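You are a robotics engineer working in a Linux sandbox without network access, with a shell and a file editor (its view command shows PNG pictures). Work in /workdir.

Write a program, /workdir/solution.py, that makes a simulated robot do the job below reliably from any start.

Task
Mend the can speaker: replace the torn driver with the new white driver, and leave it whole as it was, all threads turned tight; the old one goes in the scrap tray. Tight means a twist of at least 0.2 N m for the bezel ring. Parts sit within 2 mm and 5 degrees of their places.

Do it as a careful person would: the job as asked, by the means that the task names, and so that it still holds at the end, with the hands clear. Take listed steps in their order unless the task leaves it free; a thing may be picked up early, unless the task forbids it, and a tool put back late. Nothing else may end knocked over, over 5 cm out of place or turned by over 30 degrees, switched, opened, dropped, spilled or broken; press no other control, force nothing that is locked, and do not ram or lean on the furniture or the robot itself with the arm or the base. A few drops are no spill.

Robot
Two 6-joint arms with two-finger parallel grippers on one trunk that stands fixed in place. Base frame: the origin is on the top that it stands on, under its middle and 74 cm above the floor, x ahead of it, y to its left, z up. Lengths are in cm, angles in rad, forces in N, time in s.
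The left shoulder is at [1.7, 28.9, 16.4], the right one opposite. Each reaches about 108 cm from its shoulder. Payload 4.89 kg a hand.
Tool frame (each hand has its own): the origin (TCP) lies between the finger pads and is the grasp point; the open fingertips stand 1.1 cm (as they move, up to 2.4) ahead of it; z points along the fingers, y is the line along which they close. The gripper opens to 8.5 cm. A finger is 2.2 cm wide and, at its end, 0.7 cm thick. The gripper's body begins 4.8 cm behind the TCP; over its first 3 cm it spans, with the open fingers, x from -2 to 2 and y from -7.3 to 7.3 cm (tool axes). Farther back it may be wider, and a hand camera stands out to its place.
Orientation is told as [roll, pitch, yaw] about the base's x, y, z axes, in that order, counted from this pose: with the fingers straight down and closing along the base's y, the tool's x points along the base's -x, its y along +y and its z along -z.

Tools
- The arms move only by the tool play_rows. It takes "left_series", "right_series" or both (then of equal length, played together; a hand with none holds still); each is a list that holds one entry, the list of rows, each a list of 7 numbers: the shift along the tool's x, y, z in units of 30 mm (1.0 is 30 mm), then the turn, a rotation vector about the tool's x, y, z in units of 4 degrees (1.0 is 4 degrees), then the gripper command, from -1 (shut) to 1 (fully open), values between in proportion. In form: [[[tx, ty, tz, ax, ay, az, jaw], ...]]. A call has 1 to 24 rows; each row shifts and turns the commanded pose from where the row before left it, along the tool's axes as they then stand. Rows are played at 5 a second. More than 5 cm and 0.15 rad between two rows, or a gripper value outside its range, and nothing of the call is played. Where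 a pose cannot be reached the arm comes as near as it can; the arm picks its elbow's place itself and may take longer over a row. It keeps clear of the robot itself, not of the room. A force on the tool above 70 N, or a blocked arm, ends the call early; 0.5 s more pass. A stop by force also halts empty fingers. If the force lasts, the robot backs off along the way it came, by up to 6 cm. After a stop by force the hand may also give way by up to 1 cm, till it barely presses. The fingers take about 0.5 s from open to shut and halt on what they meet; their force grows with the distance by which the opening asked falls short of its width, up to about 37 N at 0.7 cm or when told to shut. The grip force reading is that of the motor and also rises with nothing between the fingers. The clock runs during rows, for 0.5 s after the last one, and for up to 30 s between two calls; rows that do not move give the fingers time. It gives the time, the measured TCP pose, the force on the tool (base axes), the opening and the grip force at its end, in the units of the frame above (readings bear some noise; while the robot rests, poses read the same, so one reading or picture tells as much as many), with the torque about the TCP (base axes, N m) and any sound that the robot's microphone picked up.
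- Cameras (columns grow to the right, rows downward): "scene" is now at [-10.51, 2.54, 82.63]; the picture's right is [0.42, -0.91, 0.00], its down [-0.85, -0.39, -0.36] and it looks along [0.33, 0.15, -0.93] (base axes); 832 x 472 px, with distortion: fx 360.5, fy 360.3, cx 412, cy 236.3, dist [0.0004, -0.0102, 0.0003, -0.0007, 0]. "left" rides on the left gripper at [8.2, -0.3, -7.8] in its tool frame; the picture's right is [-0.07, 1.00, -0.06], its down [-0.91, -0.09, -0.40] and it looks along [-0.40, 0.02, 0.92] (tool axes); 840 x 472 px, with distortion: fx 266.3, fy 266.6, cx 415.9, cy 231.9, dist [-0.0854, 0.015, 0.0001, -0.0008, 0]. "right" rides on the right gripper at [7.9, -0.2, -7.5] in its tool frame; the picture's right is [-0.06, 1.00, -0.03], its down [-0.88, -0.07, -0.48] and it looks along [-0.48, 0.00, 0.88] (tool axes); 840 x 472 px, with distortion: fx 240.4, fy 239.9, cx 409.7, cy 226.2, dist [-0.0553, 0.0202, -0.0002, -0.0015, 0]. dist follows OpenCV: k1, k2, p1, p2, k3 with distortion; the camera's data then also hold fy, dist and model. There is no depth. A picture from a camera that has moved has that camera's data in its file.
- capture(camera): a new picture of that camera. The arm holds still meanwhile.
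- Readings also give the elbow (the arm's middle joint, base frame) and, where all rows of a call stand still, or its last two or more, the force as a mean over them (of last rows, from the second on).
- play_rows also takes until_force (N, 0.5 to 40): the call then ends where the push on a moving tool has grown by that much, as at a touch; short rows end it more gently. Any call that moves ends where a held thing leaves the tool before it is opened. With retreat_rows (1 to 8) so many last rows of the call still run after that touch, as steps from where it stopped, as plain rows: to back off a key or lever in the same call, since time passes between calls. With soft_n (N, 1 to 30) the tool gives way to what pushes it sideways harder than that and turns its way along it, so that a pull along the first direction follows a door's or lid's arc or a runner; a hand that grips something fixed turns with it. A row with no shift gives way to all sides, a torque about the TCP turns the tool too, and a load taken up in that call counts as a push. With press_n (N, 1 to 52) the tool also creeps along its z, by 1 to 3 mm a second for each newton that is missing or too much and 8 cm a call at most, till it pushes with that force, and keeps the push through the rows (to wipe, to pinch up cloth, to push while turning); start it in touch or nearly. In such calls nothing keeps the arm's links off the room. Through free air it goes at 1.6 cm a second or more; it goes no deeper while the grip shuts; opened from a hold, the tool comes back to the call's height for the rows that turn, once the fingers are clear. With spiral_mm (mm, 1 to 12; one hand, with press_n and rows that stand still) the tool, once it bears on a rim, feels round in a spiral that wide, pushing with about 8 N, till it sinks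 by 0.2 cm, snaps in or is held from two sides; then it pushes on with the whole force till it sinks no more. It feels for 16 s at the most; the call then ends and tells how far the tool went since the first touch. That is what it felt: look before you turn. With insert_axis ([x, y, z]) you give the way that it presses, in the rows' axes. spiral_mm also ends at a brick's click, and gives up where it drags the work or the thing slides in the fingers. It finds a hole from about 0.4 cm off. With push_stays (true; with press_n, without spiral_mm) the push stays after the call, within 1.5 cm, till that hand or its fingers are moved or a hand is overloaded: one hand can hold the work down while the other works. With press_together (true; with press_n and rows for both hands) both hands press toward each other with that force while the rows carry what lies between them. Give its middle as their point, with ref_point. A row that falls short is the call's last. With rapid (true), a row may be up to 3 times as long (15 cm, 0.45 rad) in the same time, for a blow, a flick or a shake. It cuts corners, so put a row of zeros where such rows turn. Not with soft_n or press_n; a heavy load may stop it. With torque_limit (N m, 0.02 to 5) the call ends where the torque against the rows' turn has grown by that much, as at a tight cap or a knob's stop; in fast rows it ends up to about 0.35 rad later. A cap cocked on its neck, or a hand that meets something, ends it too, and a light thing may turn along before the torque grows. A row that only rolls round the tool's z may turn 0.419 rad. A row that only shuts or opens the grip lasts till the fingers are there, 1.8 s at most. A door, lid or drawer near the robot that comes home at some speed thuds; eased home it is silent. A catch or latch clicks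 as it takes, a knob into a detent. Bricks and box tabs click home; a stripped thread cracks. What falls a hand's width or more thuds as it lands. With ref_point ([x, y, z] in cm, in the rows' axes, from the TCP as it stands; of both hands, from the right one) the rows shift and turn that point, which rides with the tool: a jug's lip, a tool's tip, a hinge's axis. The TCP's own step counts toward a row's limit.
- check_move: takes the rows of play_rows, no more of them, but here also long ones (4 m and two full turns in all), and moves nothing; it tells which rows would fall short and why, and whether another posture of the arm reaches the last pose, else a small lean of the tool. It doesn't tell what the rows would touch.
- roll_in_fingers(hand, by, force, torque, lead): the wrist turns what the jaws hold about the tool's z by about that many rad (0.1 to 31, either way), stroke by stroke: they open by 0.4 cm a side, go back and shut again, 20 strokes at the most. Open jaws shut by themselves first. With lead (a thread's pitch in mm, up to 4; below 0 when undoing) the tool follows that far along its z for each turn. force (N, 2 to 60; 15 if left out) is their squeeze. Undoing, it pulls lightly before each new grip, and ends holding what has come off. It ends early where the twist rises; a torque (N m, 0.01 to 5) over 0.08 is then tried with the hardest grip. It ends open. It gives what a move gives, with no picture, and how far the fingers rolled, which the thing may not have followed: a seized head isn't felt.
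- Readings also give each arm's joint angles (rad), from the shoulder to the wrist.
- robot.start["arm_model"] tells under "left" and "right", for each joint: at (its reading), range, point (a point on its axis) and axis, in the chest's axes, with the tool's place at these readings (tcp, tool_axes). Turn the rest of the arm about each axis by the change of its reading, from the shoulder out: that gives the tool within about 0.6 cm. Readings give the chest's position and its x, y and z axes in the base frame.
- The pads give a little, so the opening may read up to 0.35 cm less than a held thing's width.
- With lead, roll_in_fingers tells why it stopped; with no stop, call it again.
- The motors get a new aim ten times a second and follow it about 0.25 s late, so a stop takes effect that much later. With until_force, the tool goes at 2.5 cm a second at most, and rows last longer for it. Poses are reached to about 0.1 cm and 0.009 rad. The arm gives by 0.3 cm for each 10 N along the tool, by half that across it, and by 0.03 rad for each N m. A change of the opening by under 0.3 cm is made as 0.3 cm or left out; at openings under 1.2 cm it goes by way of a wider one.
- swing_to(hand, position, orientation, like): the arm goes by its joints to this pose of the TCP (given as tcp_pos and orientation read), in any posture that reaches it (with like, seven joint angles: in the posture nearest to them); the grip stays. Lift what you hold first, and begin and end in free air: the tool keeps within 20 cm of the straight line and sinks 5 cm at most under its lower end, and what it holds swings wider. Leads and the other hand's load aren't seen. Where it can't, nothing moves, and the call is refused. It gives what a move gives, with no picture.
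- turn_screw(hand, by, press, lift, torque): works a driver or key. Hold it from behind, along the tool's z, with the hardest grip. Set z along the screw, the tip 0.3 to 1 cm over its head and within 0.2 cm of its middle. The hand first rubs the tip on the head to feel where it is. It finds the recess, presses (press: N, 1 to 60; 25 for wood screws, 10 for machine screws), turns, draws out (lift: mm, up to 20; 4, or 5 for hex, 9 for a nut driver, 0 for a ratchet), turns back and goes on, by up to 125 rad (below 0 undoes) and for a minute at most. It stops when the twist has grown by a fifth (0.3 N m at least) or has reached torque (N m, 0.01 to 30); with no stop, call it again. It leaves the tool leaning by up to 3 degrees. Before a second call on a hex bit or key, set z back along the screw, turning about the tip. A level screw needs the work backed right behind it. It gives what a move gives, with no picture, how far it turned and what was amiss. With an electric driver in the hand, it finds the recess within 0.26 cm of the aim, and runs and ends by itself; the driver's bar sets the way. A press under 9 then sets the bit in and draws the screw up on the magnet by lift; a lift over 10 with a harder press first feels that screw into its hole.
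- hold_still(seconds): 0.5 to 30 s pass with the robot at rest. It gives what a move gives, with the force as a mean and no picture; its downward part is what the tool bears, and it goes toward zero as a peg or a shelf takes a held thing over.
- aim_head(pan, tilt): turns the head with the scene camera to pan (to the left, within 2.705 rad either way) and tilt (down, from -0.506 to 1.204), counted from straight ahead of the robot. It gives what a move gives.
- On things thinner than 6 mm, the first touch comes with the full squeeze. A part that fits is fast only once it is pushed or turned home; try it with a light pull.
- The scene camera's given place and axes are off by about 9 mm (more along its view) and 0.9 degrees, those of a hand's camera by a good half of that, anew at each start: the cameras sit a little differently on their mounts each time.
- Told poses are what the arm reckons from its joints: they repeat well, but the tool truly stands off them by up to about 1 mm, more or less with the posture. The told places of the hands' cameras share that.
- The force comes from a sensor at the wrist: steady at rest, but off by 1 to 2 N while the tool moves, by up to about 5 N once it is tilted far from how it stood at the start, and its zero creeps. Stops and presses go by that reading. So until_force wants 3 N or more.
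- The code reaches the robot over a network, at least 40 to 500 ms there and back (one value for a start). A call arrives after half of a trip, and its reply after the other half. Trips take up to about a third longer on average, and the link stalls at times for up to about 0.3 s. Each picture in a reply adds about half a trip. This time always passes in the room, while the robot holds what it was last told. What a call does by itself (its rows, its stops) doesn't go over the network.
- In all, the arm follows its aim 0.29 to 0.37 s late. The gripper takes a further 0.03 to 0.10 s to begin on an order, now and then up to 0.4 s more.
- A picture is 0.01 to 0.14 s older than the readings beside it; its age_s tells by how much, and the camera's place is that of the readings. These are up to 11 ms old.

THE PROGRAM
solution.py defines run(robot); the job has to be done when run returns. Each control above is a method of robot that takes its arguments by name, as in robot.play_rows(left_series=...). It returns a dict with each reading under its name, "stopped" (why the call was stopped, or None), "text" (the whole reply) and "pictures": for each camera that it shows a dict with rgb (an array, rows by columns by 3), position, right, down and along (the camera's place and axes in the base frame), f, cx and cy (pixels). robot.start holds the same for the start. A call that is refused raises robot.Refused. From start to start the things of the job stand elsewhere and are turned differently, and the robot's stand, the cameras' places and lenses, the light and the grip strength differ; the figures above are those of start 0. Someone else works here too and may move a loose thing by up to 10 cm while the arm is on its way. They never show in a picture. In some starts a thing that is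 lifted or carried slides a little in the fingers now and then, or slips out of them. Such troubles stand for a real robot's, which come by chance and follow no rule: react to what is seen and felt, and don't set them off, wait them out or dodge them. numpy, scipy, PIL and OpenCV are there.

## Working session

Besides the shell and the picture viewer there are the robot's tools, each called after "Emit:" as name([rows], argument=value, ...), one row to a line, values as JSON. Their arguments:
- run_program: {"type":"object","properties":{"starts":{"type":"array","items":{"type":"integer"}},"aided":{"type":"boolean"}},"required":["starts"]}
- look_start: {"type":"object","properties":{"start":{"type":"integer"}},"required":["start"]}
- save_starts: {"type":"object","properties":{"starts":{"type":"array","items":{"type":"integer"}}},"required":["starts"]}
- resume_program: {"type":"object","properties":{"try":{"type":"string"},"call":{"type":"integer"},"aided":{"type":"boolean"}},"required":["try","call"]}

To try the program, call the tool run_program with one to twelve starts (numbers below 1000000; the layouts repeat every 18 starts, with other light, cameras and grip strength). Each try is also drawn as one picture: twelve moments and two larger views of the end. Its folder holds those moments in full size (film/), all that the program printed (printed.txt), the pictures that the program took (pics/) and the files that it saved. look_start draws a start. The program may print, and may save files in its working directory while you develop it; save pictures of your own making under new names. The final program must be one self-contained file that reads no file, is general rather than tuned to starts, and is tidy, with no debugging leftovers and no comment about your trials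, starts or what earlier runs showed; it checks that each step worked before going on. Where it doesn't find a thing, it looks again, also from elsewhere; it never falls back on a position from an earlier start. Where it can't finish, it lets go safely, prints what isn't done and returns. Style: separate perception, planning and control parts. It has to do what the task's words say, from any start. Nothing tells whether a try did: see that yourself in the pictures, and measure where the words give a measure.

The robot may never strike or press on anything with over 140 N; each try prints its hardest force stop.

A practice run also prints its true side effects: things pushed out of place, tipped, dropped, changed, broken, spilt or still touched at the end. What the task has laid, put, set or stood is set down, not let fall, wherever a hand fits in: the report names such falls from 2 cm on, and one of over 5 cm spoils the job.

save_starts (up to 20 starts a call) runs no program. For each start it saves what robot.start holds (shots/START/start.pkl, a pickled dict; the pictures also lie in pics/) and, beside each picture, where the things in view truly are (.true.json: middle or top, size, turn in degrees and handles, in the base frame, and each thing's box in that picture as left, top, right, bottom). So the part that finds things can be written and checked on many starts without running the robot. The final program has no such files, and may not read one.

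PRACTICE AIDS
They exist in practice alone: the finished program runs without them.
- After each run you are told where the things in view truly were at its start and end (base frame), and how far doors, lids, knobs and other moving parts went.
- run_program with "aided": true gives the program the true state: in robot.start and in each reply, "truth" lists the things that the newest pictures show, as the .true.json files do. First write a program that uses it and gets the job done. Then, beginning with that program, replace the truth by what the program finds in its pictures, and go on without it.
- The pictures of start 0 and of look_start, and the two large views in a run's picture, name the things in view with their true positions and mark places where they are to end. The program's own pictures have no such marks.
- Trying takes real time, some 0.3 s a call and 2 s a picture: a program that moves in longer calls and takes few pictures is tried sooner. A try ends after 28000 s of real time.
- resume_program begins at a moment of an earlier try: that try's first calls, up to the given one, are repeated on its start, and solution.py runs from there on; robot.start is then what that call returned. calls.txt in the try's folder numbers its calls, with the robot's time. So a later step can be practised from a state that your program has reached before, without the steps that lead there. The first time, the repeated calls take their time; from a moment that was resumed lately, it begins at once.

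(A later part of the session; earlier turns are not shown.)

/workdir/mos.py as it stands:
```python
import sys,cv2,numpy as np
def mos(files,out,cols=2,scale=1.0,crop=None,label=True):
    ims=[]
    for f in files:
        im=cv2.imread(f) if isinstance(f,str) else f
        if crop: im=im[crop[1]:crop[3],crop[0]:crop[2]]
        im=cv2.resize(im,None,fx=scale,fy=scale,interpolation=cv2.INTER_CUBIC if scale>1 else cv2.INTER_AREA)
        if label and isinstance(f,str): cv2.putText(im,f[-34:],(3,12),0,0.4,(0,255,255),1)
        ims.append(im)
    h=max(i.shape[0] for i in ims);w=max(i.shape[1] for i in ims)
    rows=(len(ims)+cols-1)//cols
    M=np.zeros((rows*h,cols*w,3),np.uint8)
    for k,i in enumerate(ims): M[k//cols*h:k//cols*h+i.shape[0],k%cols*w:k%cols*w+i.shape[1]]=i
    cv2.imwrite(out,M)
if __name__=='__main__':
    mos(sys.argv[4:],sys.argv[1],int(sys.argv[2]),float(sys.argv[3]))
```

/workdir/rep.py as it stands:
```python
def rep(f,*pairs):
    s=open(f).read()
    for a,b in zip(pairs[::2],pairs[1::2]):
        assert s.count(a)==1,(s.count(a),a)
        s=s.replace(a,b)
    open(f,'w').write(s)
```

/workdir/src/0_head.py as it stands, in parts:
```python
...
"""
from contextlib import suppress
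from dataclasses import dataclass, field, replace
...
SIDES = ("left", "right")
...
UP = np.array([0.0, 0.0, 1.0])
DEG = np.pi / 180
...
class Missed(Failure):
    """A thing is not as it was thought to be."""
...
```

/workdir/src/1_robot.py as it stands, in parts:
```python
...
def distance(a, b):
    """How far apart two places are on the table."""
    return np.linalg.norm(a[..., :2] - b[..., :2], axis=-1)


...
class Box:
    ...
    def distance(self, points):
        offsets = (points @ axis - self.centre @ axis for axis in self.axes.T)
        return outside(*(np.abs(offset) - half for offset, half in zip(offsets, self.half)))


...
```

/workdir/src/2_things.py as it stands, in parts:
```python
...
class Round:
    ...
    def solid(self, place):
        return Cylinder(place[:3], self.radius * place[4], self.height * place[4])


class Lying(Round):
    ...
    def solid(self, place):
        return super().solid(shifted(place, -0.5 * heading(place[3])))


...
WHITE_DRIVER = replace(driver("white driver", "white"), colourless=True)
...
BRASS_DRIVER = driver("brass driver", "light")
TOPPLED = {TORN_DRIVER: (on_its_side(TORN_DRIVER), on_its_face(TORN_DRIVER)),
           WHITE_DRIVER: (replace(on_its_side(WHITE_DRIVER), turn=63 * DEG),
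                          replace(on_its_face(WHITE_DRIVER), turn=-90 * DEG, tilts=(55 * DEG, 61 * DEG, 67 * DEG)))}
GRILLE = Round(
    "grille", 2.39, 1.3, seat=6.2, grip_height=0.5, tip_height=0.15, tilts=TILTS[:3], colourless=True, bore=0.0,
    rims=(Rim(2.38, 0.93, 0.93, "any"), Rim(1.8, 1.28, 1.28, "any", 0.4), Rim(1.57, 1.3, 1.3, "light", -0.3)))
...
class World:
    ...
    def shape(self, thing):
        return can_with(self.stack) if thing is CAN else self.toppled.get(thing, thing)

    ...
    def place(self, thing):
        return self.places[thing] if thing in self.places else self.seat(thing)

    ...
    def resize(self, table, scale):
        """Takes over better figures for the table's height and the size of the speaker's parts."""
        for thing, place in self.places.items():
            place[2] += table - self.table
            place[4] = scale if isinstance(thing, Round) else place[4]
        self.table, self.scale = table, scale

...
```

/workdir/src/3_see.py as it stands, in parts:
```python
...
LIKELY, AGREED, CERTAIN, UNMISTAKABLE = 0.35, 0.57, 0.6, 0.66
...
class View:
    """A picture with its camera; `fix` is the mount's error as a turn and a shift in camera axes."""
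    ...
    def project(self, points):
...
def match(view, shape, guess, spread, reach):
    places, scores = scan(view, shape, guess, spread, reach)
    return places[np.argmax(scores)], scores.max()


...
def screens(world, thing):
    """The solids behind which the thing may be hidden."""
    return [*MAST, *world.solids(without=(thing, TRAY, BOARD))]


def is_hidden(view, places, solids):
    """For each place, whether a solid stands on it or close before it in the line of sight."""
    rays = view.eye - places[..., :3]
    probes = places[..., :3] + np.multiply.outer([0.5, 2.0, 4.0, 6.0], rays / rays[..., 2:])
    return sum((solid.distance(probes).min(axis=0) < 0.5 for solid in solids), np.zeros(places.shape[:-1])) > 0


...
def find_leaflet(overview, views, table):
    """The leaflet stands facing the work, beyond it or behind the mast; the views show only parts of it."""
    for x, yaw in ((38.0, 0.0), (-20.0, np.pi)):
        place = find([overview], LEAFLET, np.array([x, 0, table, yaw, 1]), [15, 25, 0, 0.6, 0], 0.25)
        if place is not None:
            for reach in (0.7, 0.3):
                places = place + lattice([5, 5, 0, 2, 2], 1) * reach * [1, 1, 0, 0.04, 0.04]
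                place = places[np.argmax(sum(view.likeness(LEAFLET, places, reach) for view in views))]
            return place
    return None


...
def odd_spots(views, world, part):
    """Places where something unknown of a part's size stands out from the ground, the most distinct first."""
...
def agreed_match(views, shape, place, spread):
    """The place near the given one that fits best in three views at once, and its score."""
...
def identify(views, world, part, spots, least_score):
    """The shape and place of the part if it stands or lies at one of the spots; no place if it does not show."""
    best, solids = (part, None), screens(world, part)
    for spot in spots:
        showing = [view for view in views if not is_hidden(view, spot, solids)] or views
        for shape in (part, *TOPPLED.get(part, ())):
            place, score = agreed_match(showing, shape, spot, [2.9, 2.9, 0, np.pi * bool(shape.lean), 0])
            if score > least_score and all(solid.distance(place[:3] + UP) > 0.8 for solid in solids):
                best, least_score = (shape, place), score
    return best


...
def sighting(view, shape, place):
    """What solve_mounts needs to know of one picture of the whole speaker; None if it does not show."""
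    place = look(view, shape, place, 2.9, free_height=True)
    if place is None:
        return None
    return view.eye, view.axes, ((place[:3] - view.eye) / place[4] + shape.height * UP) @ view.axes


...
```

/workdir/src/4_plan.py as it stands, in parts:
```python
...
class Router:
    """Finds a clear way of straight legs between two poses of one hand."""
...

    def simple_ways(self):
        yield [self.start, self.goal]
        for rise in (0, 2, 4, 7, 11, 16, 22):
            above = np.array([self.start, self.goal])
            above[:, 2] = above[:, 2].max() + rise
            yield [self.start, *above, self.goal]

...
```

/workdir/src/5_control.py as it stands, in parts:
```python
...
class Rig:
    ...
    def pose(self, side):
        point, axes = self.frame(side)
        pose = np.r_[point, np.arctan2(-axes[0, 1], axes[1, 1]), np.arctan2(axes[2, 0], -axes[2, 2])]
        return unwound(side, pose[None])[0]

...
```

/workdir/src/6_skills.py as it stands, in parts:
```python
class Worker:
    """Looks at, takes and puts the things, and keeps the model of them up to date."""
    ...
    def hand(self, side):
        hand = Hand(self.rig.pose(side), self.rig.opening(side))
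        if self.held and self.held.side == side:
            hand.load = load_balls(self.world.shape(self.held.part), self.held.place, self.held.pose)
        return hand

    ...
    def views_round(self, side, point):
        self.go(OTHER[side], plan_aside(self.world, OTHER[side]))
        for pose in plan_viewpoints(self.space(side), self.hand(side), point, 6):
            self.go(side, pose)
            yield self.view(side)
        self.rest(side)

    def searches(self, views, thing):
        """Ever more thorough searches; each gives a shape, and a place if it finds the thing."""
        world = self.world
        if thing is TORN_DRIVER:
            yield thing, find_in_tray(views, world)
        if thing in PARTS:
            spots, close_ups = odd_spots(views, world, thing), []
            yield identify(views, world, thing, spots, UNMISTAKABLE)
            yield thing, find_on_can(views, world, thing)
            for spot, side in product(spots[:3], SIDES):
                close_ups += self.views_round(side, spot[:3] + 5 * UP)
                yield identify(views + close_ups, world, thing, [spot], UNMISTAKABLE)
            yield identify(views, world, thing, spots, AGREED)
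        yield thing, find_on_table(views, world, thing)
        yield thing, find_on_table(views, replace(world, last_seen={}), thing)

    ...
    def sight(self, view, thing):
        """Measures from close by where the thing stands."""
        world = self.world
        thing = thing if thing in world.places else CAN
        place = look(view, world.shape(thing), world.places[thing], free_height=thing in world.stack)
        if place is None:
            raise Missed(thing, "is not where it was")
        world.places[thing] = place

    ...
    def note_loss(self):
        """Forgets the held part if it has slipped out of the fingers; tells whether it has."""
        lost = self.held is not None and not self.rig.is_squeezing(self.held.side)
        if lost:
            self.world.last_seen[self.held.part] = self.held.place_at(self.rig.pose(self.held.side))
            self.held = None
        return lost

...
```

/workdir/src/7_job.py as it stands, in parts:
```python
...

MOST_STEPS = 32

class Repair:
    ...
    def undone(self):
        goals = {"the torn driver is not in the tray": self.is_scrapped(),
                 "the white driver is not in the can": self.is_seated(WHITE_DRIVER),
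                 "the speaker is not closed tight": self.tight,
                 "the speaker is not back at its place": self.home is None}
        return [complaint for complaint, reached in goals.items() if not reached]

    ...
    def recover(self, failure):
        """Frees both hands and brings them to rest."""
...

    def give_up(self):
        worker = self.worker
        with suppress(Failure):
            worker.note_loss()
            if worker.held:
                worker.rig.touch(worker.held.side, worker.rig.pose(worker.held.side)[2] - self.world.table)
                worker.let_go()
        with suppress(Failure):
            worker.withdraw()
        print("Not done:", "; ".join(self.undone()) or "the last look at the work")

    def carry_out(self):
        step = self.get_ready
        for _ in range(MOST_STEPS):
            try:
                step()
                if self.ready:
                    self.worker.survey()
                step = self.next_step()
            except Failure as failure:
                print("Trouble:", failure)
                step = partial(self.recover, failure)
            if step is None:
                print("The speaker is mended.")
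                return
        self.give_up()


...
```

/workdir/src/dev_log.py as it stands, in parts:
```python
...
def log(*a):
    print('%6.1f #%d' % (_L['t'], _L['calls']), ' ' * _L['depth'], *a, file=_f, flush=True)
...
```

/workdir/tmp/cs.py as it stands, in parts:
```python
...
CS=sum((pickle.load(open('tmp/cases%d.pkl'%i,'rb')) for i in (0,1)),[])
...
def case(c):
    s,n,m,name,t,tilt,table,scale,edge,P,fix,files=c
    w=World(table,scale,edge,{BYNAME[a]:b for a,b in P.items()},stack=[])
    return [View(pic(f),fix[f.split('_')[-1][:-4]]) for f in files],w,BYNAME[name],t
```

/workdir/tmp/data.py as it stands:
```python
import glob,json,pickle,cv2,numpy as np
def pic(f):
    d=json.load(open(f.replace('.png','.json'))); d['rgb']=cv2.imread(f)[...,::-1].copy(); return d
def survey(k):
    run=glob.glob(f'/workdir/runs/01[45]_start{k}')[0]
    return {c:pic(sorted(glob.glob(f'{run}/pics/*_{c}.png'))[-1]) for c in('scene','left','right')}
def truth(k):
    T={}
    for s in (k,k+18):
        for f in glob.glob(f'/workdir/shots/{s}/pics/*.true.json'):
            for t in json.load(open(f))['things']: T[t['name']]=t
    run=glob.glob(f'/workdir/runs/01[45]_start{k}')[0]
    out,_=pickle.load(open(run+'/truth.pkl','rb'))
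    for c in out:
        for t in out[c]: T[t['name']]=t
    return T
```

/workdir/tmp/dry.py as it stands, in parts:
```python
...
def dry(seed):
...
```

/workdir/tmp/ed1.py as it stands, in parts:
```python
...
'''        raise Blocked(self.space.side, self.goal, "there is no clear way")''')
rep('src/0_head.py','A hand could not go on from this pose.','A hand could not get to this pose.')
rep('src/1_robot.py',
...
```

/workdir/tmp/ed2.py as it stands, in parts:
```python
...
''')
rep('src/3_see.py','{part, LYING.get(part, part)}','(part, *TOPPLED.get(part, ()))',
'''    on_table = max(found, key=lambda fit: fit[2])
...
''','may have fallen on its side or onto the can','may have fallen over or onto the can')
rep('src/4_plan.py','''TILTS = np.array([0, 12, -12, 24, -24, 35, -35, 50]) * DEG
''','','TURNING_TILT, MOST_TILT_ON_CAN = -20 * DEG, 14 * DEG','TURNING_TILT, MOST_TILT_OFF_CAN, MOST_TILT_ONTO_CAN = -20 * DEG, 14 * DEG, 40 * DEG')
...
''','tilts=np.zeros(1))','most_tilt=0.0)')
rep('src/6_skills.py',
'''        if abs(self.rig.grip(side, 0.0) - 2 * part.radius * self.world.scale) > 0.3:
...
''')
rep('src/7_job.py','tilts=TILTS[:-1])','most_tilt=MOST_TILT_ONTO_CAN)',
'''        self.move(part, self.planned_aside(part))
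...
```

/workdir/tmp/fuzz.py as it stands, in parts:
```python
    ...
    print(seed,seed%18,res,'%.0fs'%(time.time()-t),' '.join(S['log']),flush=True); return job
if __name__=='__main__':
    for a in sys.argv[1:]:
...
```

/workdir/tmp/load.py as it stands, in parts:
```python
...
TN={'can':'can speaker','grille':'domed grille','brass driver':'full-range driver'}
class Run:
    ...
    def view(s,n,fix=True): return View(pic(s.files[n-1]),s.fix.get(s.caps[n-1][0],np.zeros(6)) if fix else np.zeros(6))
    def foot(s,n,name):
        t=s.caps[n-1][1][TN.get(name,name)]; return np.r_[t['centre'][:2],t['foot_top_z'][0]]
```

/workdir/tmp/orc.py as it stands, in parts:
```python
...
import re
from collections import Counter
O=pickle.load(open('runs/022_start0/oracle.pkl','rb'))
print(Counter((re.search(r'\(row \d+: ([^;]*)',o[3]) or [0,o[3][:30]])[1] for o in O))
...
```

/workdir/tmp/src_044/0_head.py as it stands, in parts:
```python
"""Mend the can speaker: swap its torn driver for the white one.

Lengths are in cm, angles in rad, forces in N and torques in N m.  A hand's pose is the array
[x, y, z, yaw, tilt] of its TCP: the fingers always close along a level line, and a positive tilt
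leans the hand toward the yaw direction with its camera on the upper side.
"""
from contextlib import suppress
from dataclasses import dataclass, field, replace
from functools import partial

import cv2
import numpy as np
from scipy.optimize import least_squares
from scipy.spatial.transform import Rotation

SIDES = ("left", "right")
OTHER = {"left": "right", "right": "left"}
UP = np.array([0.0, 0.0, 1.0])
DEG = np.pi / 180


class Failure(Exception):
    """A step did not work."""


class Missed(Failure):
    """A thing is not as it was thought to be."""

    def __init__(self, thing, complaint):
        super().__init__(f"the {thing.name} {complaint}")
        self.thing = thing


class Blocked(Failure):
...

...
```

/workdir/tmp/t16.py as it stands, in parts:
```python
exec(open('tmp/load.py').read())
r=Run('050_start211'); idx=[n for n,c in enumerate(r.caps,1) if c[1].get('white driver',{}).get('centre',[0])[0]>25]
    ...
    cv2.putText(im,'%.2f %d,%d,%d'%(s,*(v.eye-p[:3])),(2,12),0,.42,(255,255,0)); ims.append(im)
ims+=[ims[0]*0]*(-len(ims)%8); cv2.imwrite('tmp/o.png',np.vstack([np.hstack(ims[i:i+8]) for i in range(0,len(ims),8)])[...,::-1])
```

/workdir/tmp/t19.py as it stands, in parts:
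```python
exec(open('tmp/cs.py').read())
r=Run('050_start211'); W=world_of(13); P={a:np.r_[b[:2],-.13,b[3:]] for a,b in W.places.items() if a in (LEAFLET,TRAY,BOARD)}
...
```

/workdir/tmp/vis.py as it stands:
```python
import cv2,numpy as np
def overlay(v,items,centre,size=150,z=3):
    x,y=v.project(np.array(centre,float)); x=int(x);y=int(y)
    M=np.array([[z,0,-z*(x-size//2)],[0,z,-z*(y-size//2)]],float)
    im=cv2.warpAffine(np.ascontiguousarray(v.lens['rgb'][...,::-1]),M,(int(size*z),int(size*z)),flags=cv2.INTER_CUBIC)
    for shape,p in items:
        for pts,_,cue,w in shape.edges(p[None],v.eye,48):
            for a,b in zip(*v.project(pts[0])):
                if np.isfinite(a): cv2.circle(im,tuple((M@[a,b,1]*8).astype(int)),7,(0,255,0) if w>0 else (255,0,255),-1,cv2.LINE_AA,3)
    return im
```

Emit:
run_program(starts=[219,220,222,223,224,226,227,229], aided=true)

```text
start 219: the program ran to its end; ended at 1311 s after 697 calls; force stops 0; side effects: cs torn on the floor; cs torn was dropped, not set down; picture: runs/051_start219/film.png
truly, at the start (base frame, cm): can speaker middle [20.5, 15.4, 2.9], turned -71.0 degrees; white driver middle [24.1, 4.0, 1.2], turned -98.0 degrees; domed grille middle [20.5, 15.4, 7.1], turned -71.0 degrees; bezel ring middle [20.5, 15.4, 6.5], turned 83.0 degrees; scrap top [15.7, -9.9, 0.2], turned -78.0 degrees; leaflet middle [46.2, 6.1, 12.7], turned -95.0 degrees; full-range driver middle [17.2, 52.8, 1.2], turned -86.0 degrees; spares board middle [22.4, 29.9, 0.4], turned -81.0 degrees; scrap tray middle [15.7, -9.9, 0.8], turned -78.0 degrees
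truly, at the end (base frame, cm): can speaker middle [20.9, 11.9, 2.9], turned -71.0 degrees; white driver middle [24.1, 4.0, 1.2], turned -98.0 degrees; domed grille middle [17.1, 2.1, 0.6], turned -71.0 degrees; bezel ring middle [29.7, 17.7, 1.1], turned 100.0 degrees; scrap top [15.7, -9.9, 0.2], turned -78.0 degrees; leaflet middle [46.2, 6.1, 12.7], turned -95.0 degrees; scrap tray middle [15.7, -9.9, 0.8], turned -78.0 degrees; spares board middle [22.4, 29.9, 0.4], turned -81.0 degrees
Trouble: the right hand was held up (practice drop)
Trouble: the right hand was held up (stopped in row 7 (right hand): the held thing left the tool; the commanded pose is now the measured one)
Trouble: the torn driver is nowhere to be seen
Trouble: the torn driver is not between the right hand's fingers
Trouble: the torn driver is nowhere to be seen
Trouble: the torn driver is nowhere to be seen
Trouble: the torn driver is nowhere to be seen
Traceback (most recent call last):
  File "solution.py", line 2010, in run
    try: _run(_Spy(robot))
         ~~~~^^^^^^^^^^^^^
  File "solution.py", line 1911, in run
    Repair(robot).carry_out()
    ~~~~~~~~~~~~~~~~~~~~~~~^^
  File "solution.py", line 1897, in carry_out
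    step()
    ~~~~^^
  File "solution.py", line 2038, in _rec1
    if len(_seen) > 2 and len(set(_seen[-3:])) == 1 and 'practice' not in str(f): raise RuntimeError('stuck')
                                                                                  ^^^^^^^^^^^^^^^^^^^^^^^^^^^
RuntimeError: stuck

start 220: the program ran to its end; ended at 1339 s after 818 calls; force stops 0; side effects: cs bezel is still touched; picture: runs/051_start220/film.png
truly, at the start (base frame, cm): can speaker middle [10.4, 9.7, 2.4], turned 50.0 degrees; white driver middle [13.6, -22.5, 1.7], turned -104.0 degrees; domed grille middle [10.4, 9.7, 6.4], turned 50.0 degrees; bezel ring middle [10.4, 9.7, 5.8], turned 98.0 degrees; scrap top [3.9, 21.9, -0.1], turned 42.0 degrees
truly, at the end (base frame, cm): can speaker middle [19.0, 9.9, 2.4], turned 50.0 degrees; domed grille middle [18.9, 9.9, 6.4], turned 56.0 degrees; bezel ring middle [18.9, 9.8, 9.3], turned 142.0 degrees; torn driver middle [3.8, 21.7, 1.2], turned -167.0 degrees; scrap top [3.9, 21.9, -0.1], turned 43.0 degrees; scrap tray middle [3.9, 21.9, 0.4], turned 43.0 degrees; spares board middle [10.2, -19.0, -0.1], turned 83.0 degrees; leaflet middle [-21.4, 0.7, 12.3], turned 101.0 degrees
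Trouble: the right hand was held up (practice drop)
Trouble: the torn driver is not between the right hand's fingers
Trouble: the left hand was held up (stopped in row 4 (left hand): the held thing left the tool; the commanded pose is now the measured one)
Trouble: the left hand was held up (practice drop)
Trouble: the right hand was held up (practice drop)
Trouble: the right hand was held up (practice drop)
Trouble: the right hand was held up (practice drop)
Trouble: the bezel ring does not go into its seat
Trouble: the bezel ring does not go into its seat
Trouble: the bezel ring does not go into its seat
Traceback (most recent call last):
  File "solution.py", line 2010, in run
    try: _run(_Spy(robot))
         ~~~~^^^^^^^^^^^^^
  File "solution.py", line 1911, in run
    Repair(robot).carry_out()
    ~~~~~~~~~~~~~~~~~~~~~~~^^
  File "solution.py", line 1897, in carry_out
    step()
    ~~~~^^
  File "solution.py", line 2038, in _rec1
    if len(_seen) > 2 and len(set(_seen[-3:])) == 1 and 'practice' not in str(f): raise RuntimeError('stuck')
                                                                                  ^^^^^^^^^^^^^^^^^^^^^^^^^^^
RuntimeError: stuck

start 222: the program ran to its end; ended at 432 s after 264 calls; force stops 0; side effects: none; picture: runs/051_start222/film.png
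truly, at the start (base frame, cm): can speaker middle [10.3, 5.4, 2.3], turned 35.0 degrees; white driver middle [3.5, -18.9, 1.5], turned -48.0 degrees; domed grille middle [10.3, 5.4, 6.3], turned 35.0 degrees; bezel ring middle [10.3, 5.4, 5.7], turned 35.0 degrees; scrap top [14.5, 19.3, -0.2], turned 79.0 degrees
truly, at the end (base frame, cm): can speaker middle [19.0, 4.0, 2.3], turned 35.0 degrees; white driver middle [-5.9, -18.9, 1.1], turned -70.0 degrees; domed grille middle [23.1, 12.0, 0.1], turned 35.0 degrees; bezel ring middle [24.9, -3.9, 0.6], turned 40.0 degrees; torn driver middle [13.9, 16.9, 1.1], turned 37.0 degrees; scrap top [14.5, 19.3, -0.2], turned 79.0 degrees; scrap tray middle [14.5, 19.3, 0.3], turned 79.0 degrees; spares board middle [12.2, -17.4, -0.2], turned 88.0 degrees
Trouble: the right hand was held up (practice drop)
Trouble: the left hand was held up (practice drop)
Trouble: there is no room to move the white driver
Trouble: there is no room to move the white driver
Trouble: there is no room to move the white driver
Traceback (most recent call last):
  File "solution.py", line 2010, in run
    try: _run(_Spy(robot))
         ~~~~^^^^^^^^^^^^^
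  File "solution.py", line 1911, in run
    Repair(robot).carry_out()
    ~~~~~~~~~~~~~~~~~~~~~~~^^
  File "solution.py", line 1897, in carry_out
    step()
    ~~~~^^
  File "solution.py", line 2038, in _rec1
    if len(_seen) > 2 and len(set(_seen[-3:])) == 1 and 'practice' not in str(f): raise RuntimeError('stuck')
                                                                                  ^^^^^^^^^^^^^^^^^^^^^^^^^^^
RuntimeError: stuck

start 223: the program did not end by itself; ended at 811 s after 527 calls; force stops 0; side effects: none; picture: runs/051_start223/film.png
truly, at the start (base frame, cm): can speaker middle [21.1, 5.4, 2.3], turned -62.0 degrees; white driver middle [13.2, 22.9, 1.5], turned -119.0 degrees; domed grille middle [21.1, 5.4, 6.7], turned -62.0 degrees; bezel ring middle [21.1, 5.4, 6.0], turned -62.0 degrees; scrap top [14.5, -9.6, -0.4], turned -129.0 degrees; leaflet middle [42.4, 14.1, 12.2], turned -105.0 degrees
truly, at the end (base frame, cm): can speaker middle [21.0, 5.3, 2.3], turned -62.0 degrees; white driver middle [24.6, 14.9, 1.1], turned -60.0 degrees; domed grille middle [19.6, 12.8, 0.0], turned -65.0 degrees; bezel ring middle [13.0, 12.0, 0.6], turned -64.0 degrees; torn driver middle [13.7, -8.5, 1.5], turned 67.0 degrees; scrap top [14.5, -9.6, -0.4], turned -129.0 degrees; spares board middle [17.6, 26.1, -0.3], turned -81.0 degrees; scrap tray middle [14.5, -9.6, 0.2], turned -129.0 degrees; leaflet middle [42.4, 14.1, 12.2], turned -105.0 degrees
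Trouble: the left hand was held up (practice drop)
Trouble: the right hand was held up (stopped in row 4 (right hand): the held thing left the tool; the commanded pose is now the measured one)
Trouble: the white driver is not where it was
Trouble: the right hand was held up (practice drop)
Trouble: the white driver is nowhere to be seen

start 224: the program ran to its end; ended at 838 s after 399 calls; force stops 0; side effects: none; picture: runs/051_start224/film.png
truly, at the start (base frame, cm): can speaker middle [9.5, 8.7, 2.4], turned -100.0 degrees; white driver middle [14.4, -2.5, 0.9], turned 32.0 degrees; domed grille middle [9.5, 8.7, 6.4], turned -100.0 degrees; bezel ring middle [9.5, 8.7, 5.8], turned -34.0 degrees; scrap top [12.2, -17.4, 0.0], turned -78.0 degrees; leaflet middle [40.1, 5.6, 12.5], turned -98.0 degrees
truly, at the end (base frame, cm): can speaker middle [21.0, 4.0, 2.4], turned -101.0 degrees; white driver middle [14.9, 3.1, 0.9], turned -170.0 degrees; domed grille middle [21.1, 18.1, 1.1], turned -100.0 degrees; bezel ring middle [26.0, -6.2, 0.8], turned 62.0 degrees; torn driver middle [12.9, -18.1, 1.7], turned 2.0 degrees; scrap top [12.2, -17.4, 0.0], turned -78.0 degrees; spares board middle [18.3, 21.3, 0.0], turned -57.0 degrees; scrap tray middle [12.2, -17.4, 0.5], turned -78.0 degrees; leaflet middle [40.1, 5.6, 12.5], turned -98.0 degrees
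Trouble: the left hand was held up (practice drop)
Trouble: the left hand was held up (practice drop)
Trouble: the white driver is not where it was
Trouble: the white driver is not where it was
Trouble: the white driver is not where it was
Traceback (most recent call last):
  File "solution.py", line 2010, in run
    try: _run(_Spy(robot))
         ~~~~^^^^^^^^^^^^^
  File "solution.py", line 1911, in run
    Repair(robot).carry_out()
    ~~~~~~~~~~~~~~~~~~~~~~~^^
  File "solution.py", line 1897, in carry_out
    step()
    ~~~~^^
  File "solution.py", line 2038, in _rec1
    if len(_seen) > 2 and len(set(_seen[-3:])) == 1 and 'practice' not in str(f): raise RuntimeError('stuck')
                                                                                  ^^^^^^^^^^^^^^^^^^^^^^^^^^^
RuntimeError: stuck

start 226: the program ran to its end; ended at 1130 s after 573 calls; force stops 0; side effects: cs driver on the floor; picture: runs/051_start226/film.png
truly, at the start (base frame, cm): can speaker middle [19.1, 3.4, 2.4], turned 121.0 degrees; white driver middle [17.8, -11.3, 0.8], turned 12.0 degrees; domed grille middle [19.1, 3.4, 6.4], turned 121.0 degrees; bezel ring middle [19.1, 3.4, 5.8], turned 121.0 degrees; scrap top [9.0, 17.3, -0.1], turned 116.0 degrees
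truly, at the end (base frame, cm): can speaker middle [19.1, 3.4, 2.4], turned 122.0 degrees; domed grille middle [23.1, 11.9, 0.2], turned 167.0 degrees; bezel ring middle [25.0, -4.1, 0.7], turned 126.0 degrees; torn driver middle [8.8, 17.4, 1.2], turned -82.0 degrees; scrap top [9.0, 17.4, -0.1], turned 116.0 degrees; spares board middle [11.3, -23.1, 0.0], turned 69.0 degrees; scrap tray middle [9.0, 17.4, 0.5], turned 116.0 degrees
Trouble: the right hand was held up (practice drop)
Trouble: the left hand was held up (practice drop)
Trouble: the white driver is nowhere to be seen
Trouble: the white driver is nowhere to be seen
Trouble: the white driver is nowhere to be seen
Traceback (most recent call last):
  File "solution.py", line 2010, in run
    try: _run(_Spy(robot))
         ~~~~^^^^^^^^^^^^^
  File "solution.py", line 1911, in run
    Repair(robot).carry_out()
    ~~~~~~~~~~~~~~~~~~~~~~~^^
  File "solution.py", line 1897, in carry_out
    step()
    ~~~~^^
  File "solution.py", line 2038, in _rec1
    if len(_seen) > 2 and len(set(_seen[-3:])) == 1 and 'practice' not in str(f): raise RuntimeError('stuck')
                                                                                  ^^^^^^^^^^^^^^^^^^^^^^^^^^^
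RuntimeError: stuck

start 227: the program ran to its end; ended at 1182 s after 732 calls; force stops 0; side effects: none; picture: runs/051_start227/film.png
truly, at the start (base frame, cm): can speaker middle [17.0, -12.8, 2.9], turned -110.0 degrees; white driver middle [13.1, -0.7, 1.1], turned 0.0 degrees; domed grille middle [17.0, -12.8, 7.4], turned -110.0 degrees; bezel ring middle [17.0, -12.8, 6.9], turned 44.0 degrees; scrap top [10.1, -28.1, 0.1], turned -90.0 degrees; leaflet middle [39.0, -12.1, 12.7], turned -99.0 degrees
truly, at the end (base frame, cm): can speaker middle [23.2, -4.2, 2.9], turned -111.0 degrees; white driver middle [7.8, 0.7, 1.6], turned 131.0 degrees; domed grille middle [23.1, 6.0, 0.4], turned -110.0 degrees; bezel ring middle [23.0, -13.9, 1.1], turned 2.0 degrees; torn driver middle [10.2, -25.7, 1.5], turned -112.0 degrees; scrap top [10.1, -28.1, 0.1], turned -90.0 degrees; leaflet middle [39.0, -12.1, 12.7], turned -99.0 degrees; spares board middle [18.0, 20.0, 0.1], turned -82.0 degrees; scrap tray middle [10.1, -28.1, 0.6], turned -90.0 degrees
Trouble: the left hand was held up (practice drop)
Trouble: the left hand was held up (practice drop)
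Trouble: the right hand was held up (practice drop)
Trouble: the white driver is nowhere to be seen
Trouble: the white driver is nowhere to be seen
Trouble: the white driver is nowhere to be seen
Traceback (most recent call last):
  File "solution.py", line 2010, in run
    try: _run(_Spy(robot))
         ~~~~^^^^^^^^^^^^^
  File "solution.py", line 1911, in run
    Repair(robot).carry_out()
    ~~~~~~~~~~~~~~~~~~~~~~~^^
  File "solution.py", line 1897, in carry_out
    step()
    ~~~~^^
  File "solution.py", line 2038, in _rec1
    if len(_seen) > 2 and len(set(_seen[-3:])) == 1 and 'practice' not in str(f): raise RuntimeError('stuck')
                                                                                  ^^^^^^^^^^^^^^^^^^^^^^^^^^^
RuntimeError: stuck

start 229: the program ran to its end; ended at 1852 s after 1216 calls; force stops 0; side effects: none; picture: runs/051_start229/film.png
truly, at the start (base frame, cm): can speaker middle [2.9, 11.5, 3.0], turned 112.0 degrees; white driver middle [1.3, -20.4, 2.1], turned 155.0 degrees; domed grille middle [2.9, 11.5, 7.4], turned 112.0 degrees; bezel ring middle [2.9, 11.5, 6.8], turned -125.0 degrees; scrap top [13.5, 28.1, 0.2], turned 93.0 degrees; scrap tray middle [13.5, 28.1, 0.8], turned 93.0 degrees
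truly, at the end (base frame, cm): can speaker middle [26.9, -6.0, 3.0], turned 112.0 degrees; white driver middle [26.9, -6.0, 5.6], turned 169.0 degrees; domed grille middle [26.5, -6.4, 7.7], turned -164.0 degrees; bezel ring middle [24.0, 1.4, 2.9], turned -135.0 degrees; torn driver middle [12.6, 26.4, 2.1], turned 116.0 degrees; scrap top [13.4, 28.1, 0.2], turned 93.0 degrees; full-range driver middle [26.5, -37.8, 1.3], turned 67.0 degrees; spares board middle [9.9, -17.0, 0.3], turned 83.0 degrees; scrap tray middle [13.4, 28.1, 0.8], turned 93.0 degrees
Trouble: the right hand was held up (practice drop)
Trouble: the left hand was held up (practice drop)
Trouble: the right hand was held up (practice drop)
Trouble: the right hand was held up (practice drop)
Trouble: the grille has slid in the fingers
Trouble: the grille does not go into its seat
Trouble: the right hand was held up (practice drop)
Trouble: the bezel ring is nowhere to be seen
Trouble: the bezel ring is nowhere to be seen
Trouble: the bezel ring is nowhere to be seen
Traceback (most recent call last):
  File "solution.py", line 2010, in run
    try: _run(_Spy(robot))
         ~~~~^^^^^^^^^^^^^
  File "solution.py", line 1911, in run
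    Repair(robot).carry_out()
    ~~~~~~~~~~~~~~~~~~~~~~~^^
  File "solution.py", line 1897, in carry_out
    step()
    ~~~~^^
  File "solution.py", line 2038, in _rec1
    if len(_seen) > 2 and len(set(_seen[-3:])) == 1 and 'practice' not in str(f): raise RuntimeError('stuck')
                                                                                  ^^^^^^^^^^^^^^^^^^^^^^^^^^^
RuntimeError: stuck
```

```bash
cd /workdir && f(){ echo "== $1"; grep -E "$2" runs/051_start$1/log.txt | sed 's/  */ /g' | cut -c1-135 | tail -$3; }; f 223 "." 3; f 223 "truth white|anywhere|CPU|DROP|found white" 9; f 224 "truth white|anywhere|look white|found white|truth domed" 7; f 220 "DROP bez|truth bez|lower|look bez" 9; free -g | head -2
```

```text
== 223
 805.7 #522 go(right [ 5.65 13.66 5.51 1.05 0.7 ]) -> None 
 808.1 #524 go(right [ 8.84 10.88 11.58 1.31 -0.3 ]) -> None 
 810.5 #526 go(right [ 9.37 12.83 13.44 1.31 0.7 ]) -> None 
== 223
 386.0 #244 truth white driver [13.3, 23.1, 1.5] yaw -118.0 tilt 0
 404.3 #263 anywhere white driver pic 53 8 Round [13.36 23.06 0.04 0. 1.1 ] err [ 0.06 -0.04 -0.06] 7s
 416.8 #267 truth white driver [19.4, 28.2, 1.5] yaw -112.0 tilt 0
 443.7 #291 anywhere white driver pic 62 8 Round [19.48 28.3 0.04 0. 1.1 ] err [ 0.08 0.1 -0.06] 6s
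 468.8 #303 DROP white driver [23.27 6.54 10.11 -0. 0.01]
 478.6 #310 truth white driver [24.6, 14.9, 1.1] yaw -60.0 tilt 63
 640.3 #419 found white driver pic 71 None err 
 640.3 #419 found white driver pic 71 None err 
 640.3 #419 CPU 15
== 224
 636.6 #313 look white driver pic 68 moved None err score 0.29
 679.5 #337 anywhere torn driver pic 69 8 Round [ 12.49 -18.31 -0.01 0. 1. ] err [-0.41 -0.21 1.49] 0s
 717.1 #352 anywhere white driver pic 69 8 Round [15. 2.86 -0.41 0. 1. ] err [ 0.1 -0.24 -0.01] 30s
 734.5 #356 look white driver pic 83 moved None err score 0.27
 777.0 #380 anywhere torn driver pic 84 8 Round [ 12.44 -18.32 -0.01 0. 1. ] err [-0.46 -0.22 1.49] 0s
 820.2 #395 anywhere white driver pic 84 8 Round [15. 2.86 -0.41 0. 1. ] err [ 0.1 -0.24 -0.01] 89s
 837.5 #399 look white driver pic 98 moved None err score 0.24
== 220
1308.5 #794 lower([18.97 9.84 7.11 -0.52 0. ]) -> 2.12 
1311.0 #797 truth bezel ring [21.0, 8.6, 11.6] yaw 142.0 tilt 180
1311.0 #797 look bezel ring pic 165 moved [-0.02 -0.03 0. ] err [ 0.06 -0.06 -0.06] score 0.69
1319.8 #803 lower([18.74 9.96 7.11 -0.52 0. ]) -> 1.98 
1322.3 #806 truth bezel ring [21.1, 8.7, 11.5] yaw 142.0 tilt 180
1322.3 #806 look bezel ring pic 166 moved [0.06 0.03 0. ] err [ 0.05 -0.11 -0.05] score 0.70
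1327.4 #809 lower([18.84 10.01 7.11 -0.52 0. ]) -> 2.02 
1330.1 #812 look bezel ring pic 167 moved [-0.05 -0.03 0. ] err [ 0.05 -0.03 -0.07] score 0.70
1337.4 #817 lower([18.84 9.83 7.11 -0.52 0. ]) -> 2.05 
               total        used        free      shared  buff/cache   available
Mem:               3           0           3           0           0           3
```

```bash
cd /workdir && cat > tmp/crops.py <<'E'
exec(open('tmp/load.py').read())
def crops(run,name,ns,sh):
    r=Run(run); ims=[]; sc=r.looks[-1]['guess'][4]
    for n in ns:
        v=r.view(n); t=r.caps[n-1][1][TN.get(name,name)]; p=np.r_[t['centre'][:2],r.foot(n,'can')[2],0,sc]
        q,s=match(v,sh,p,[.8,.8,0,np.pi*bool(sh.lean),0],.2); x,y=v.project(np.array(t['centre'])); d=np.linalg.norm(v.eye-p[:3])
        if not (0<x<840 and 0<y<472): continue
        k=int(v.lens['f']*12/d); im=cv2.resize(cv2.getRectSubPix(np.uint8(v.lens['rgb']),(k,k),(float(x),float(y))),(128,128),interpolation=cv2.INTER_CUBIC)
        cv2.putText(im,'%d %.2f'%(n,s),(2,12),0,.42,(255,255,0)); ims.append(im)
    ims+=[ims[0]*0]*(-len(ims)%10); return np.vstack([np.hstack(ims[i:i+10]) for i in range(0,len(ims),10)])
if __name__=='__main__':
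    L,F=TOPPLED[WHITE_DRIVER]
    cv2.imwrite('tmp/o.png',np.vstack([crops('051_start223','white driver',range(71,91),L),crops('051_start224','white driver',[68,69,70,71,72,77,78,79,80,83],F)])[...,::-1]); print('drawn')
E
python3 tmp/crops.py; grep -E "truth white|DROP white" runs/051_start22[47]/log.txt | sed 's/  */ /g' | cut -c13-; grep -m1 "found white.*None" runs/051_start227/log.txt
```

```text
rt224/log.txt: 412.2 #197 truth white driver [12.7, -2.4, 0.9] yaw 66.0 tilt 0
rt224/log.txt: 545.5 #269 DROP white driver [14.11 -1.69 13.38 0.35 -0.08]
rt224/log.txt: 555.0 #275 truth white driver [14.9, 3.1, 0.9] yaw -170.0 tilt 180
rt227/log.txt: 413.0 #243 DROP white driver [16.4 -1.24 14.46 0.44 -0.04]
rt227/log.txt: 485.4 #290 truth white driver [15.0, -9.6, 1.6] yaw 43.0 tilt 63
rt227/log.txt: 547.3 #328 truth white driver [22.6, -22.5, 1.6] yaw 56.0 tilt 63
rt227/log.txt: 611.9 #369 truth white driver [14.7, -0.3, 1.1] yaw 109.0 tilt 0
rt227/log.txt: 650.1 #397 DROP white driver [24.63 -6.06 15.05 -0.78 -0.06]
rt227/log.txt: 656.9 #403 truth white driver [7.8, 0.7, 1.6] yaw 131.0 tilt 63
 827.5 #512   found white driver pic 83 None err Traceback (most recent call last):
  File "/workdir/tmp/crops.py", line 13, in <module>
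    cv2.imwrite('tmp/o.png',np.vstack([crops('051_start223','white driver',range(71,91),L),crops('051_start224','white driver',[68,69,70,71,72,77,78,79,80,83],F)])[...,::-1]); print('drawn')
                                       ~~~~~^^^^^^^^^^^^^^^^^^^^^^^^^^^^^^^^^^^^^^^^^^^^^^
  File "/workdir/tmp/crops.py", line 3, in crops
    r=Run(run); ims=[]; sc=r.looks[-1]['guess'][4]
  File "<string>", line 14, in __init__
FileNotFoundError: [Errno 2] No such file or directory: '/workdir/runs/051_start223/looks.pkl'
```

```bash
cd /workdir && sed -i "s/crops('051_start223','white driver',range(71,91),L)/crops('051_start227','white driver',range(83,103),L)/" tmp/crops.py && python3 tmp/crops.py && python3 - <<'E'
import sys; sys.path[:0]=['tmp']
exec(open('tmp/load.py').read())
fs=[f for f in sorted(glob.glob('runs/051_start223/pics/*.png')) if '/000' not in f]; print(len(fs)); ims=[]
for f in fs[70:90]:
    v=View(pic(f)); p=np.array([24.6,14.9,1.1]); x,y=v.project(p)
    if 0<x<840 and 0<y<472:
        k=int(v.lens['f']*12/np.linalg.norm(v.eye-p)); ims.append(cv2.resize(cv2.getRectSubPix(np.uint8(v.lens['rgb']),(k,k),(float(x),float(y))),(128,128))[...,::-1])
if len(ims)>=10: cv2.imwrite('tmp/o.png',np.vstack([cv2.imread('tmp/o.png'),np.hstack(ims[:4]+ims[-6:])]))
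E
```

```text
drawn
158
```

View /workdir/tmp/o.png

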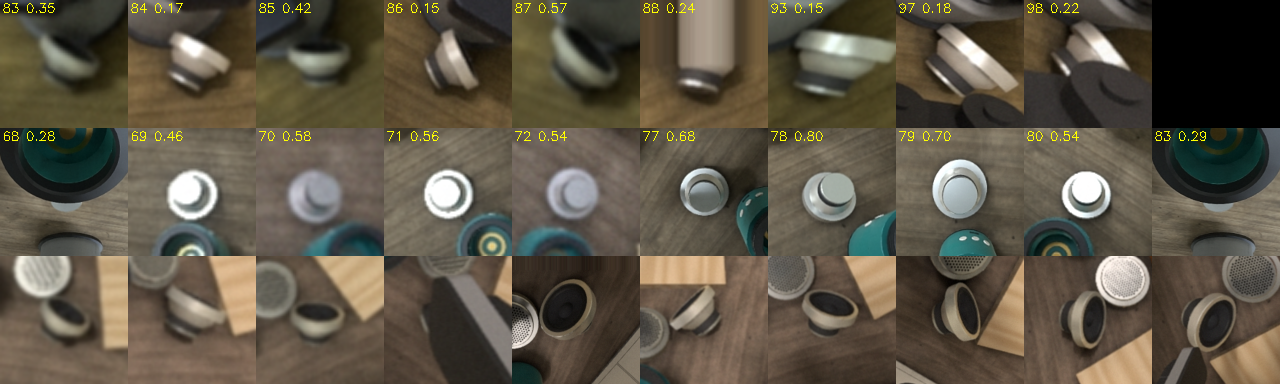

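```bash
cd /workdir && for f in runs/0[345]*/log.txt; do awk -v f=$f '/take\(Carry|unscrew\(/{p=$NF} /STOP.*held thing left/{print substr(f,6,12),p}' $f; done | awk '{print $2}' | sort | uniq -c; ls -d runs/03[69]_* runs/04[347]_* runs/050_* | wc -l; cat > tmp/t20.py <<'E'
exec(open('tmp/cs.py').read())
L,F=TOPPLED[WHITE_DRIVER]; L2=replace(L,colourless=False)
fs=[f for f in sorted(glob.glob('runs/051_start223/pics/*.png')) if '/000' not in f]
m=re.findall(r'array\(\[(.*?)\]',[l for l in open('runs/051_start223/log.txt') if ' mount ' in l][0]); m=[np.array(eval(x)) for x in m]
fix={'left':np.r_[m[0]*DEG,m[1]],'right':np.r_[m[2]*DEG,m[3]]}; V=[View(pic(f),fix[f.split('_')[-1][:-4]]) for f in fs[70:90]]
for n in (8,14,20): print(n,[round(agreed_match(V[:n],s,np.array([24.6,14.9,-.86,0,1.1]),[2.9,2.9,0,np.pi,0])[1],2) for s in (L,L2)])
X=[]
for c in CS:
    if c[3][0]!='w' or c[5]!=63: continue
    V,w,part,t=case(c); w.places.pop(BRASS_DRIVER,None); sol=screens(w,part); R=[]
    for s in odd_spots(V,w,part):
        if distance(s,t)>5:
            p,x=agreed_match([v for v in V if not is_hidden(v,s,sol)] or V,L2,s,[2.9,2.9,0,np.pi,0])
            if all(o.distance(p[:3]+UP)>.8 for o in sol) and distance(p,t)>3: R.append((round(x*100),*p[:2].round().astype(int).tolist()))
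    X.append(max(R))
print(sorted(X)[::-1][:10])
E
timeout 570 python3 tmp/t20.py
```

```text
     17 driver)
      1 grille)
      1 unscrew()
72
8 [np.float64(0.67), np.float64(0.67)]
14 [np.float64(0.87), np.float64(0.87)]
20 [np.float64(0.95), np.float64(0.95)]
[(62, 22, -40), (61, 21, -46), (61, 9, -24), (60, 27, -42), (59, 22, -5), (58, 8, -7), (57, 28, -47), (56, 28, -47), (56, 7, -27), (54, 28, -47)]
```

```bash
cd /workdir && grep -E "truth domed|anywhere grille|found leaf|truth bez" runs/051_start223/log.txt | sed 's/  */ /g' | cut -c1-120; grep -B6 "held thing left" runs/0[345]*/log.txt | grep -E "grille\)|unscrew|bezel" | sed 's/  */ /g' | cut -c6-130 | head -5; head -5 tmp/t20.py > tmp/t21.py; cat >> tmp/t21.py <<'E'
g=[eval(re.findall(r'\[.*?\]',l)[0]) for l in open('runs/051_start223/log.txt') if 'truth domed' in l]
for p in g[-2:]: print(p,[round(match(v,GRILLE,np.array([*p[:2],-.86,0,1.1]),[.6,.6,0,0,0],.2)[1],2) for v in V[:2]])
E
python3 tmp/t21.py
```

```text
 200.4 #113 truth domed grille [21.1, 5.2, 6.7] yaw -62.0 tilt 0
 200.4 #113 truth bezel ring [21.2, 5.2, 12.1] yaw -69.0 tilt 0
 225.0 #128 truth bezel ring [13.0, 12.0, 0.6] yaw -64.0 tilt 0
 258.7 #149 truth domed grille [20.9, 14.0, 0.0] yaw -62.0 tilt 0
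 478.6 #310 truth domed grille [19.6, 12.8, 0.0] yaw -65.0 tilt 0
044_start172/log.txt- 220.8 #110 truth bezel ring [19.0, 3.5, 12.0] yaw 117.0 tilt 0
044_start172/log.txt- 220.8 #110 put_aside(bezel ring)
044_start172/log.txt- 220.8 #110 planned(bezel ring [] [[23. -4. -0.49 0. 1.01] [21. 12. -0.49 0. 1.01] [23. 12. -0.49 0. 1.0
044_start172/log.txt- 220.8 #110 move(bezel ring Carry(left t-20 -25>-5 [23. 14. -0.49]))
[20.9, 14.0, 0.0] [np.float64(0.41), np.float64(0.23)]
[19.6, 12.8, 0.0] [np.float64(0.76), np.float64(0.66)]
```

```bash
cd /workdir && rm -rf tmp/src_050 && cp -r src tmp/src_050 && python3 - <<'E'
from rep import rep
rep('src/3_see.py','''            if score > least_score and all(solid.distance(place[:3] + UP) > 0.8 for solid in solids):
''','''            if score > least_score and all(solid.distance(shape.solid(place).foot + UP) > 0.4 for solid in solids):
''')
rep('src/6_skills.py', '''            spots, close_ups = odd_spots(views, world, thing), []
''','''            spots = odd_spots(views, world, thing)
''','''            for spot, side in product(spots[:3], SIDES):
                close_ups += self.views_round(side, spot[:3] + 5 * UP)
                yield identify(views + close_ups, world, thing, [spot], UNMISTAKABLE)
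''','''            for spot in spots[:3]:
                close_ups = [view for side in SIDES for view in self.views_round(side, spot[:3] + 5 * UP)]
                yield identify(views + close_ups, world, thing, [spot], UNMISTAKABLE)
''','''        if place is None:
            raise Missed(thing, "is not where it was")
        world.places[thing] = place
''','''        if place is not None:
            world.places[thing] = place
        elif thing in world.stack or not is_hidden(view, world.places[thing], screens(world, thing)):
            raise Missed(thing, "is not where it was")
''','"""Measures from close by where the thing stands."""','"""Measures from close by where the thing stands, unless another one hides it."""')
rep('src/4_plan.py','''    def simple_ways(self):
        yield [self.start, self.goal]
''','''    def low_ways(self):
        """Ways that keep a load near the table and change height beside the higher end."""
        low, high = sorted((self.start, self.goal), key=lambda pose: pose[2])
        for level, room in product(low[2] + np.array([0, 1.5, 3]), (8, 11)):
            if level < high[2] - 2 and room < distance(low, high):
                top = high + (low - high) * [1, 1, 0, 1, 1] * room / distance(low, high)
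                way = [low, *(np.r_[pose[:2], level, pose[3:]] for pose in (low, top)), top, high]
                yield way if low is self.start else way[::-1]

    def simple_ways(self):
        if len(self.hand.load):
            yield from self.low_ways()
        yield [self.start, self.goal]
''')
rep('src/7_job.py','MOST_STEPS = 32','MOST_STEPS, MOST_REPEATS = 40, 4','''        step = self.get_ready
        for _''','''        step, troubles = self.get_ready, Counter()
        for _''','''                step = partial(self.recover, failure)
''','''                troubles[str(failure)] += 1
                if troubles[str(failure)] > MOST_REPEATS:
                    break
                step = partial(self.recover, failure)
''','''        with suppress(Failure):
            worker.note_loss()
            if worker.held:
''','''        with suppress(Failure):
            self.recover(None)
        with suppress(Failure):
            worker.note_loss()
            if worker.held:
''','''    def give_up(self):
''','''    def give_up(self):
        """Sets down what is held, on the spot if need be, and tells what is left undone."""
''')
rep('src/0_head.py','from contextlib','from collections import Counter\nfrom contextlib')
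E
cat > tmp/t22.py <<'E'
__name__='x'; exec(open('/workdir/tmp/dry.py').read())
_w=Router.way
def way(s):
    r=_w(s)
    if len(s.hand.load) and abs(s.start[2]-s.goal[2])>1: print('[%d:%s]'%(distance(s.start,s.goal),','.join('%d'%round(p[2]) for p in r)),end=' ')
    return r
Router.way=way; Worker.calibrate=lambda s:None
for k in range(*map(int,sys.argv[1:])): dry(k)
E
(python3 tmp/t22.py 0 18 4 & python3 tmp/t22.py 1 18 4; wait) > tmp/d0.txt; sed 's/  */ /g' tmp/d0.txt
```

```text
0 Cl0 [10:14,29,6] Gl0 [8:12,12,6,6,6] Tr*0 [23:12,12,8,8,8] Wl*-24 [27:8,8,8,14,14] Gl0 [6:6,14,14,14] Br0 [8:6,6,6,13,13] Cl0 OK 9s
1 Cl0 [8:13,13,5,5,5] Gl0 [8:11,11,5,5,5] Tr*0 [22:11,11,7,7,7] Wl*24 [21:8,8,8,13,13] Gl0 [6:5,13,13,13] Br0 [6:5,13,13,13] Cl0 OK 18s
5 Cr0 [10:14,14,7,7,6] Gr0 [8:12,12,5,5,5] Tr*0 [22:12,12,8,8,8] Wr0 [12:8,9,14] Gr0 [6:5,15,15,15] Br0 [8:6,6,6,14,14] Cr0 OK 6s
4 Cr0 [8:13,13,5,5,5] Gr0 [8:11,23,7,5] Tr*0 [19:11,11,7,7,7] Wl*0 [33:8,8,8,13,13] Gr0 [10:5,10,14] Br0 [6:5,13,13,13] Cr0 OK 17s
9 Cl0 [10:13,13,5,5,5] Gl0 [10:11,11,6,6,5] Tl*0 [25:11,11,7,7,7] Wl0 [8:7,10,10,13,13] Gl0 [10:5,5,5,13,13] Bl0 [11:5,16,12] Cl0 OK 7s
8 Cr0 [8:13,13,6,6,6] Gl0 [14:12,8,6] Tl0 [21:11,11,11,8] Wl0 [11:7,7,7,13,13] Gl0 [14:6,14] Bl0 [6:6,13,13,13] Cr0 OK 10s
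12 Cl0 [22:13,13,8,8,5] Gl0 [8:11,11,5,5,5] Tl*0 [21:11,11,7,7,7] Wr0 [14:8,8,8,13,13] Gl0 [6:5,14,14,14] Bl*0 [22:5,5,5,13,13] Cl0 OK 5s
13 Cr*12 [10:14,14,6,6,6] Gr0 [8:12,12,6,6,6] Tr*0 [18:12,12,8,8,8] Wl*12 [33:8,9,14] Gr0 [6:6,15,15,15] Br0 [8:6,6,6,14,14] Cr*12 OK 16s
16 Cl0 [11:14,14,7,7,6] Gl0 [8:12,12,5,5,5] Tr0 [21:12,12,8,8,8] Wl*12 [17:7,7,7,14,14] Gl0 [6:5,14,14,14] Bl0 [9:6,6,6,13,13] Cl0 OK 7s
17 [8:13,21,8,5] Gl0 [9:12,12,6,6,5] Tl0 [16:11,11,7,7,7] Wl0 [4:7,13,13,13] Gl0 [8:5,5,5,14,14] Bl0 [11:5,12,14,13] OK 2s
```

```bash
cd /workdir && (timeout 570 python3 tmp/t11.py 0 > tmp/d0.txt 2>&1 & timeout 570 python3 tmp/t11.py 1 > tmp/d1.txt 2>&1; wait); cat tmp/d0.txt tmp/d1.txt | cut -c1-90
```

```text
045 192 37 torn 0  rank 99 true 0.48 side false 0.91 up cross 0.93 up beze False
045 194 53 whit 0  rank 99 true 0.00  false 0.61 face cross 0.66 face gril True
[4.78 5.54] [0.7  0.86 0.94 0.45 0.53 0.9  0.55 0.64 0.97]
045 184 64 whit 63  rank 0 true 0.52 side false 0.53 face cross 0.64 side beze False
045 186 97 whit 63  rank 99 true 0.00  false 0.48 face cross 0.55 side beze False
045 188 37 torn 12  rank 3 true 0.90 up false 0.93 up cross 0.98 up beze True
045 190 0 torn 63  rank 0 true 0.46 side false 0.51 side cross 0.97 up beze False
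[4.84 5.5 ] [0.68 0.87 0.94 0.43 0.52 0.85 0.55 0.63 0.97]
```

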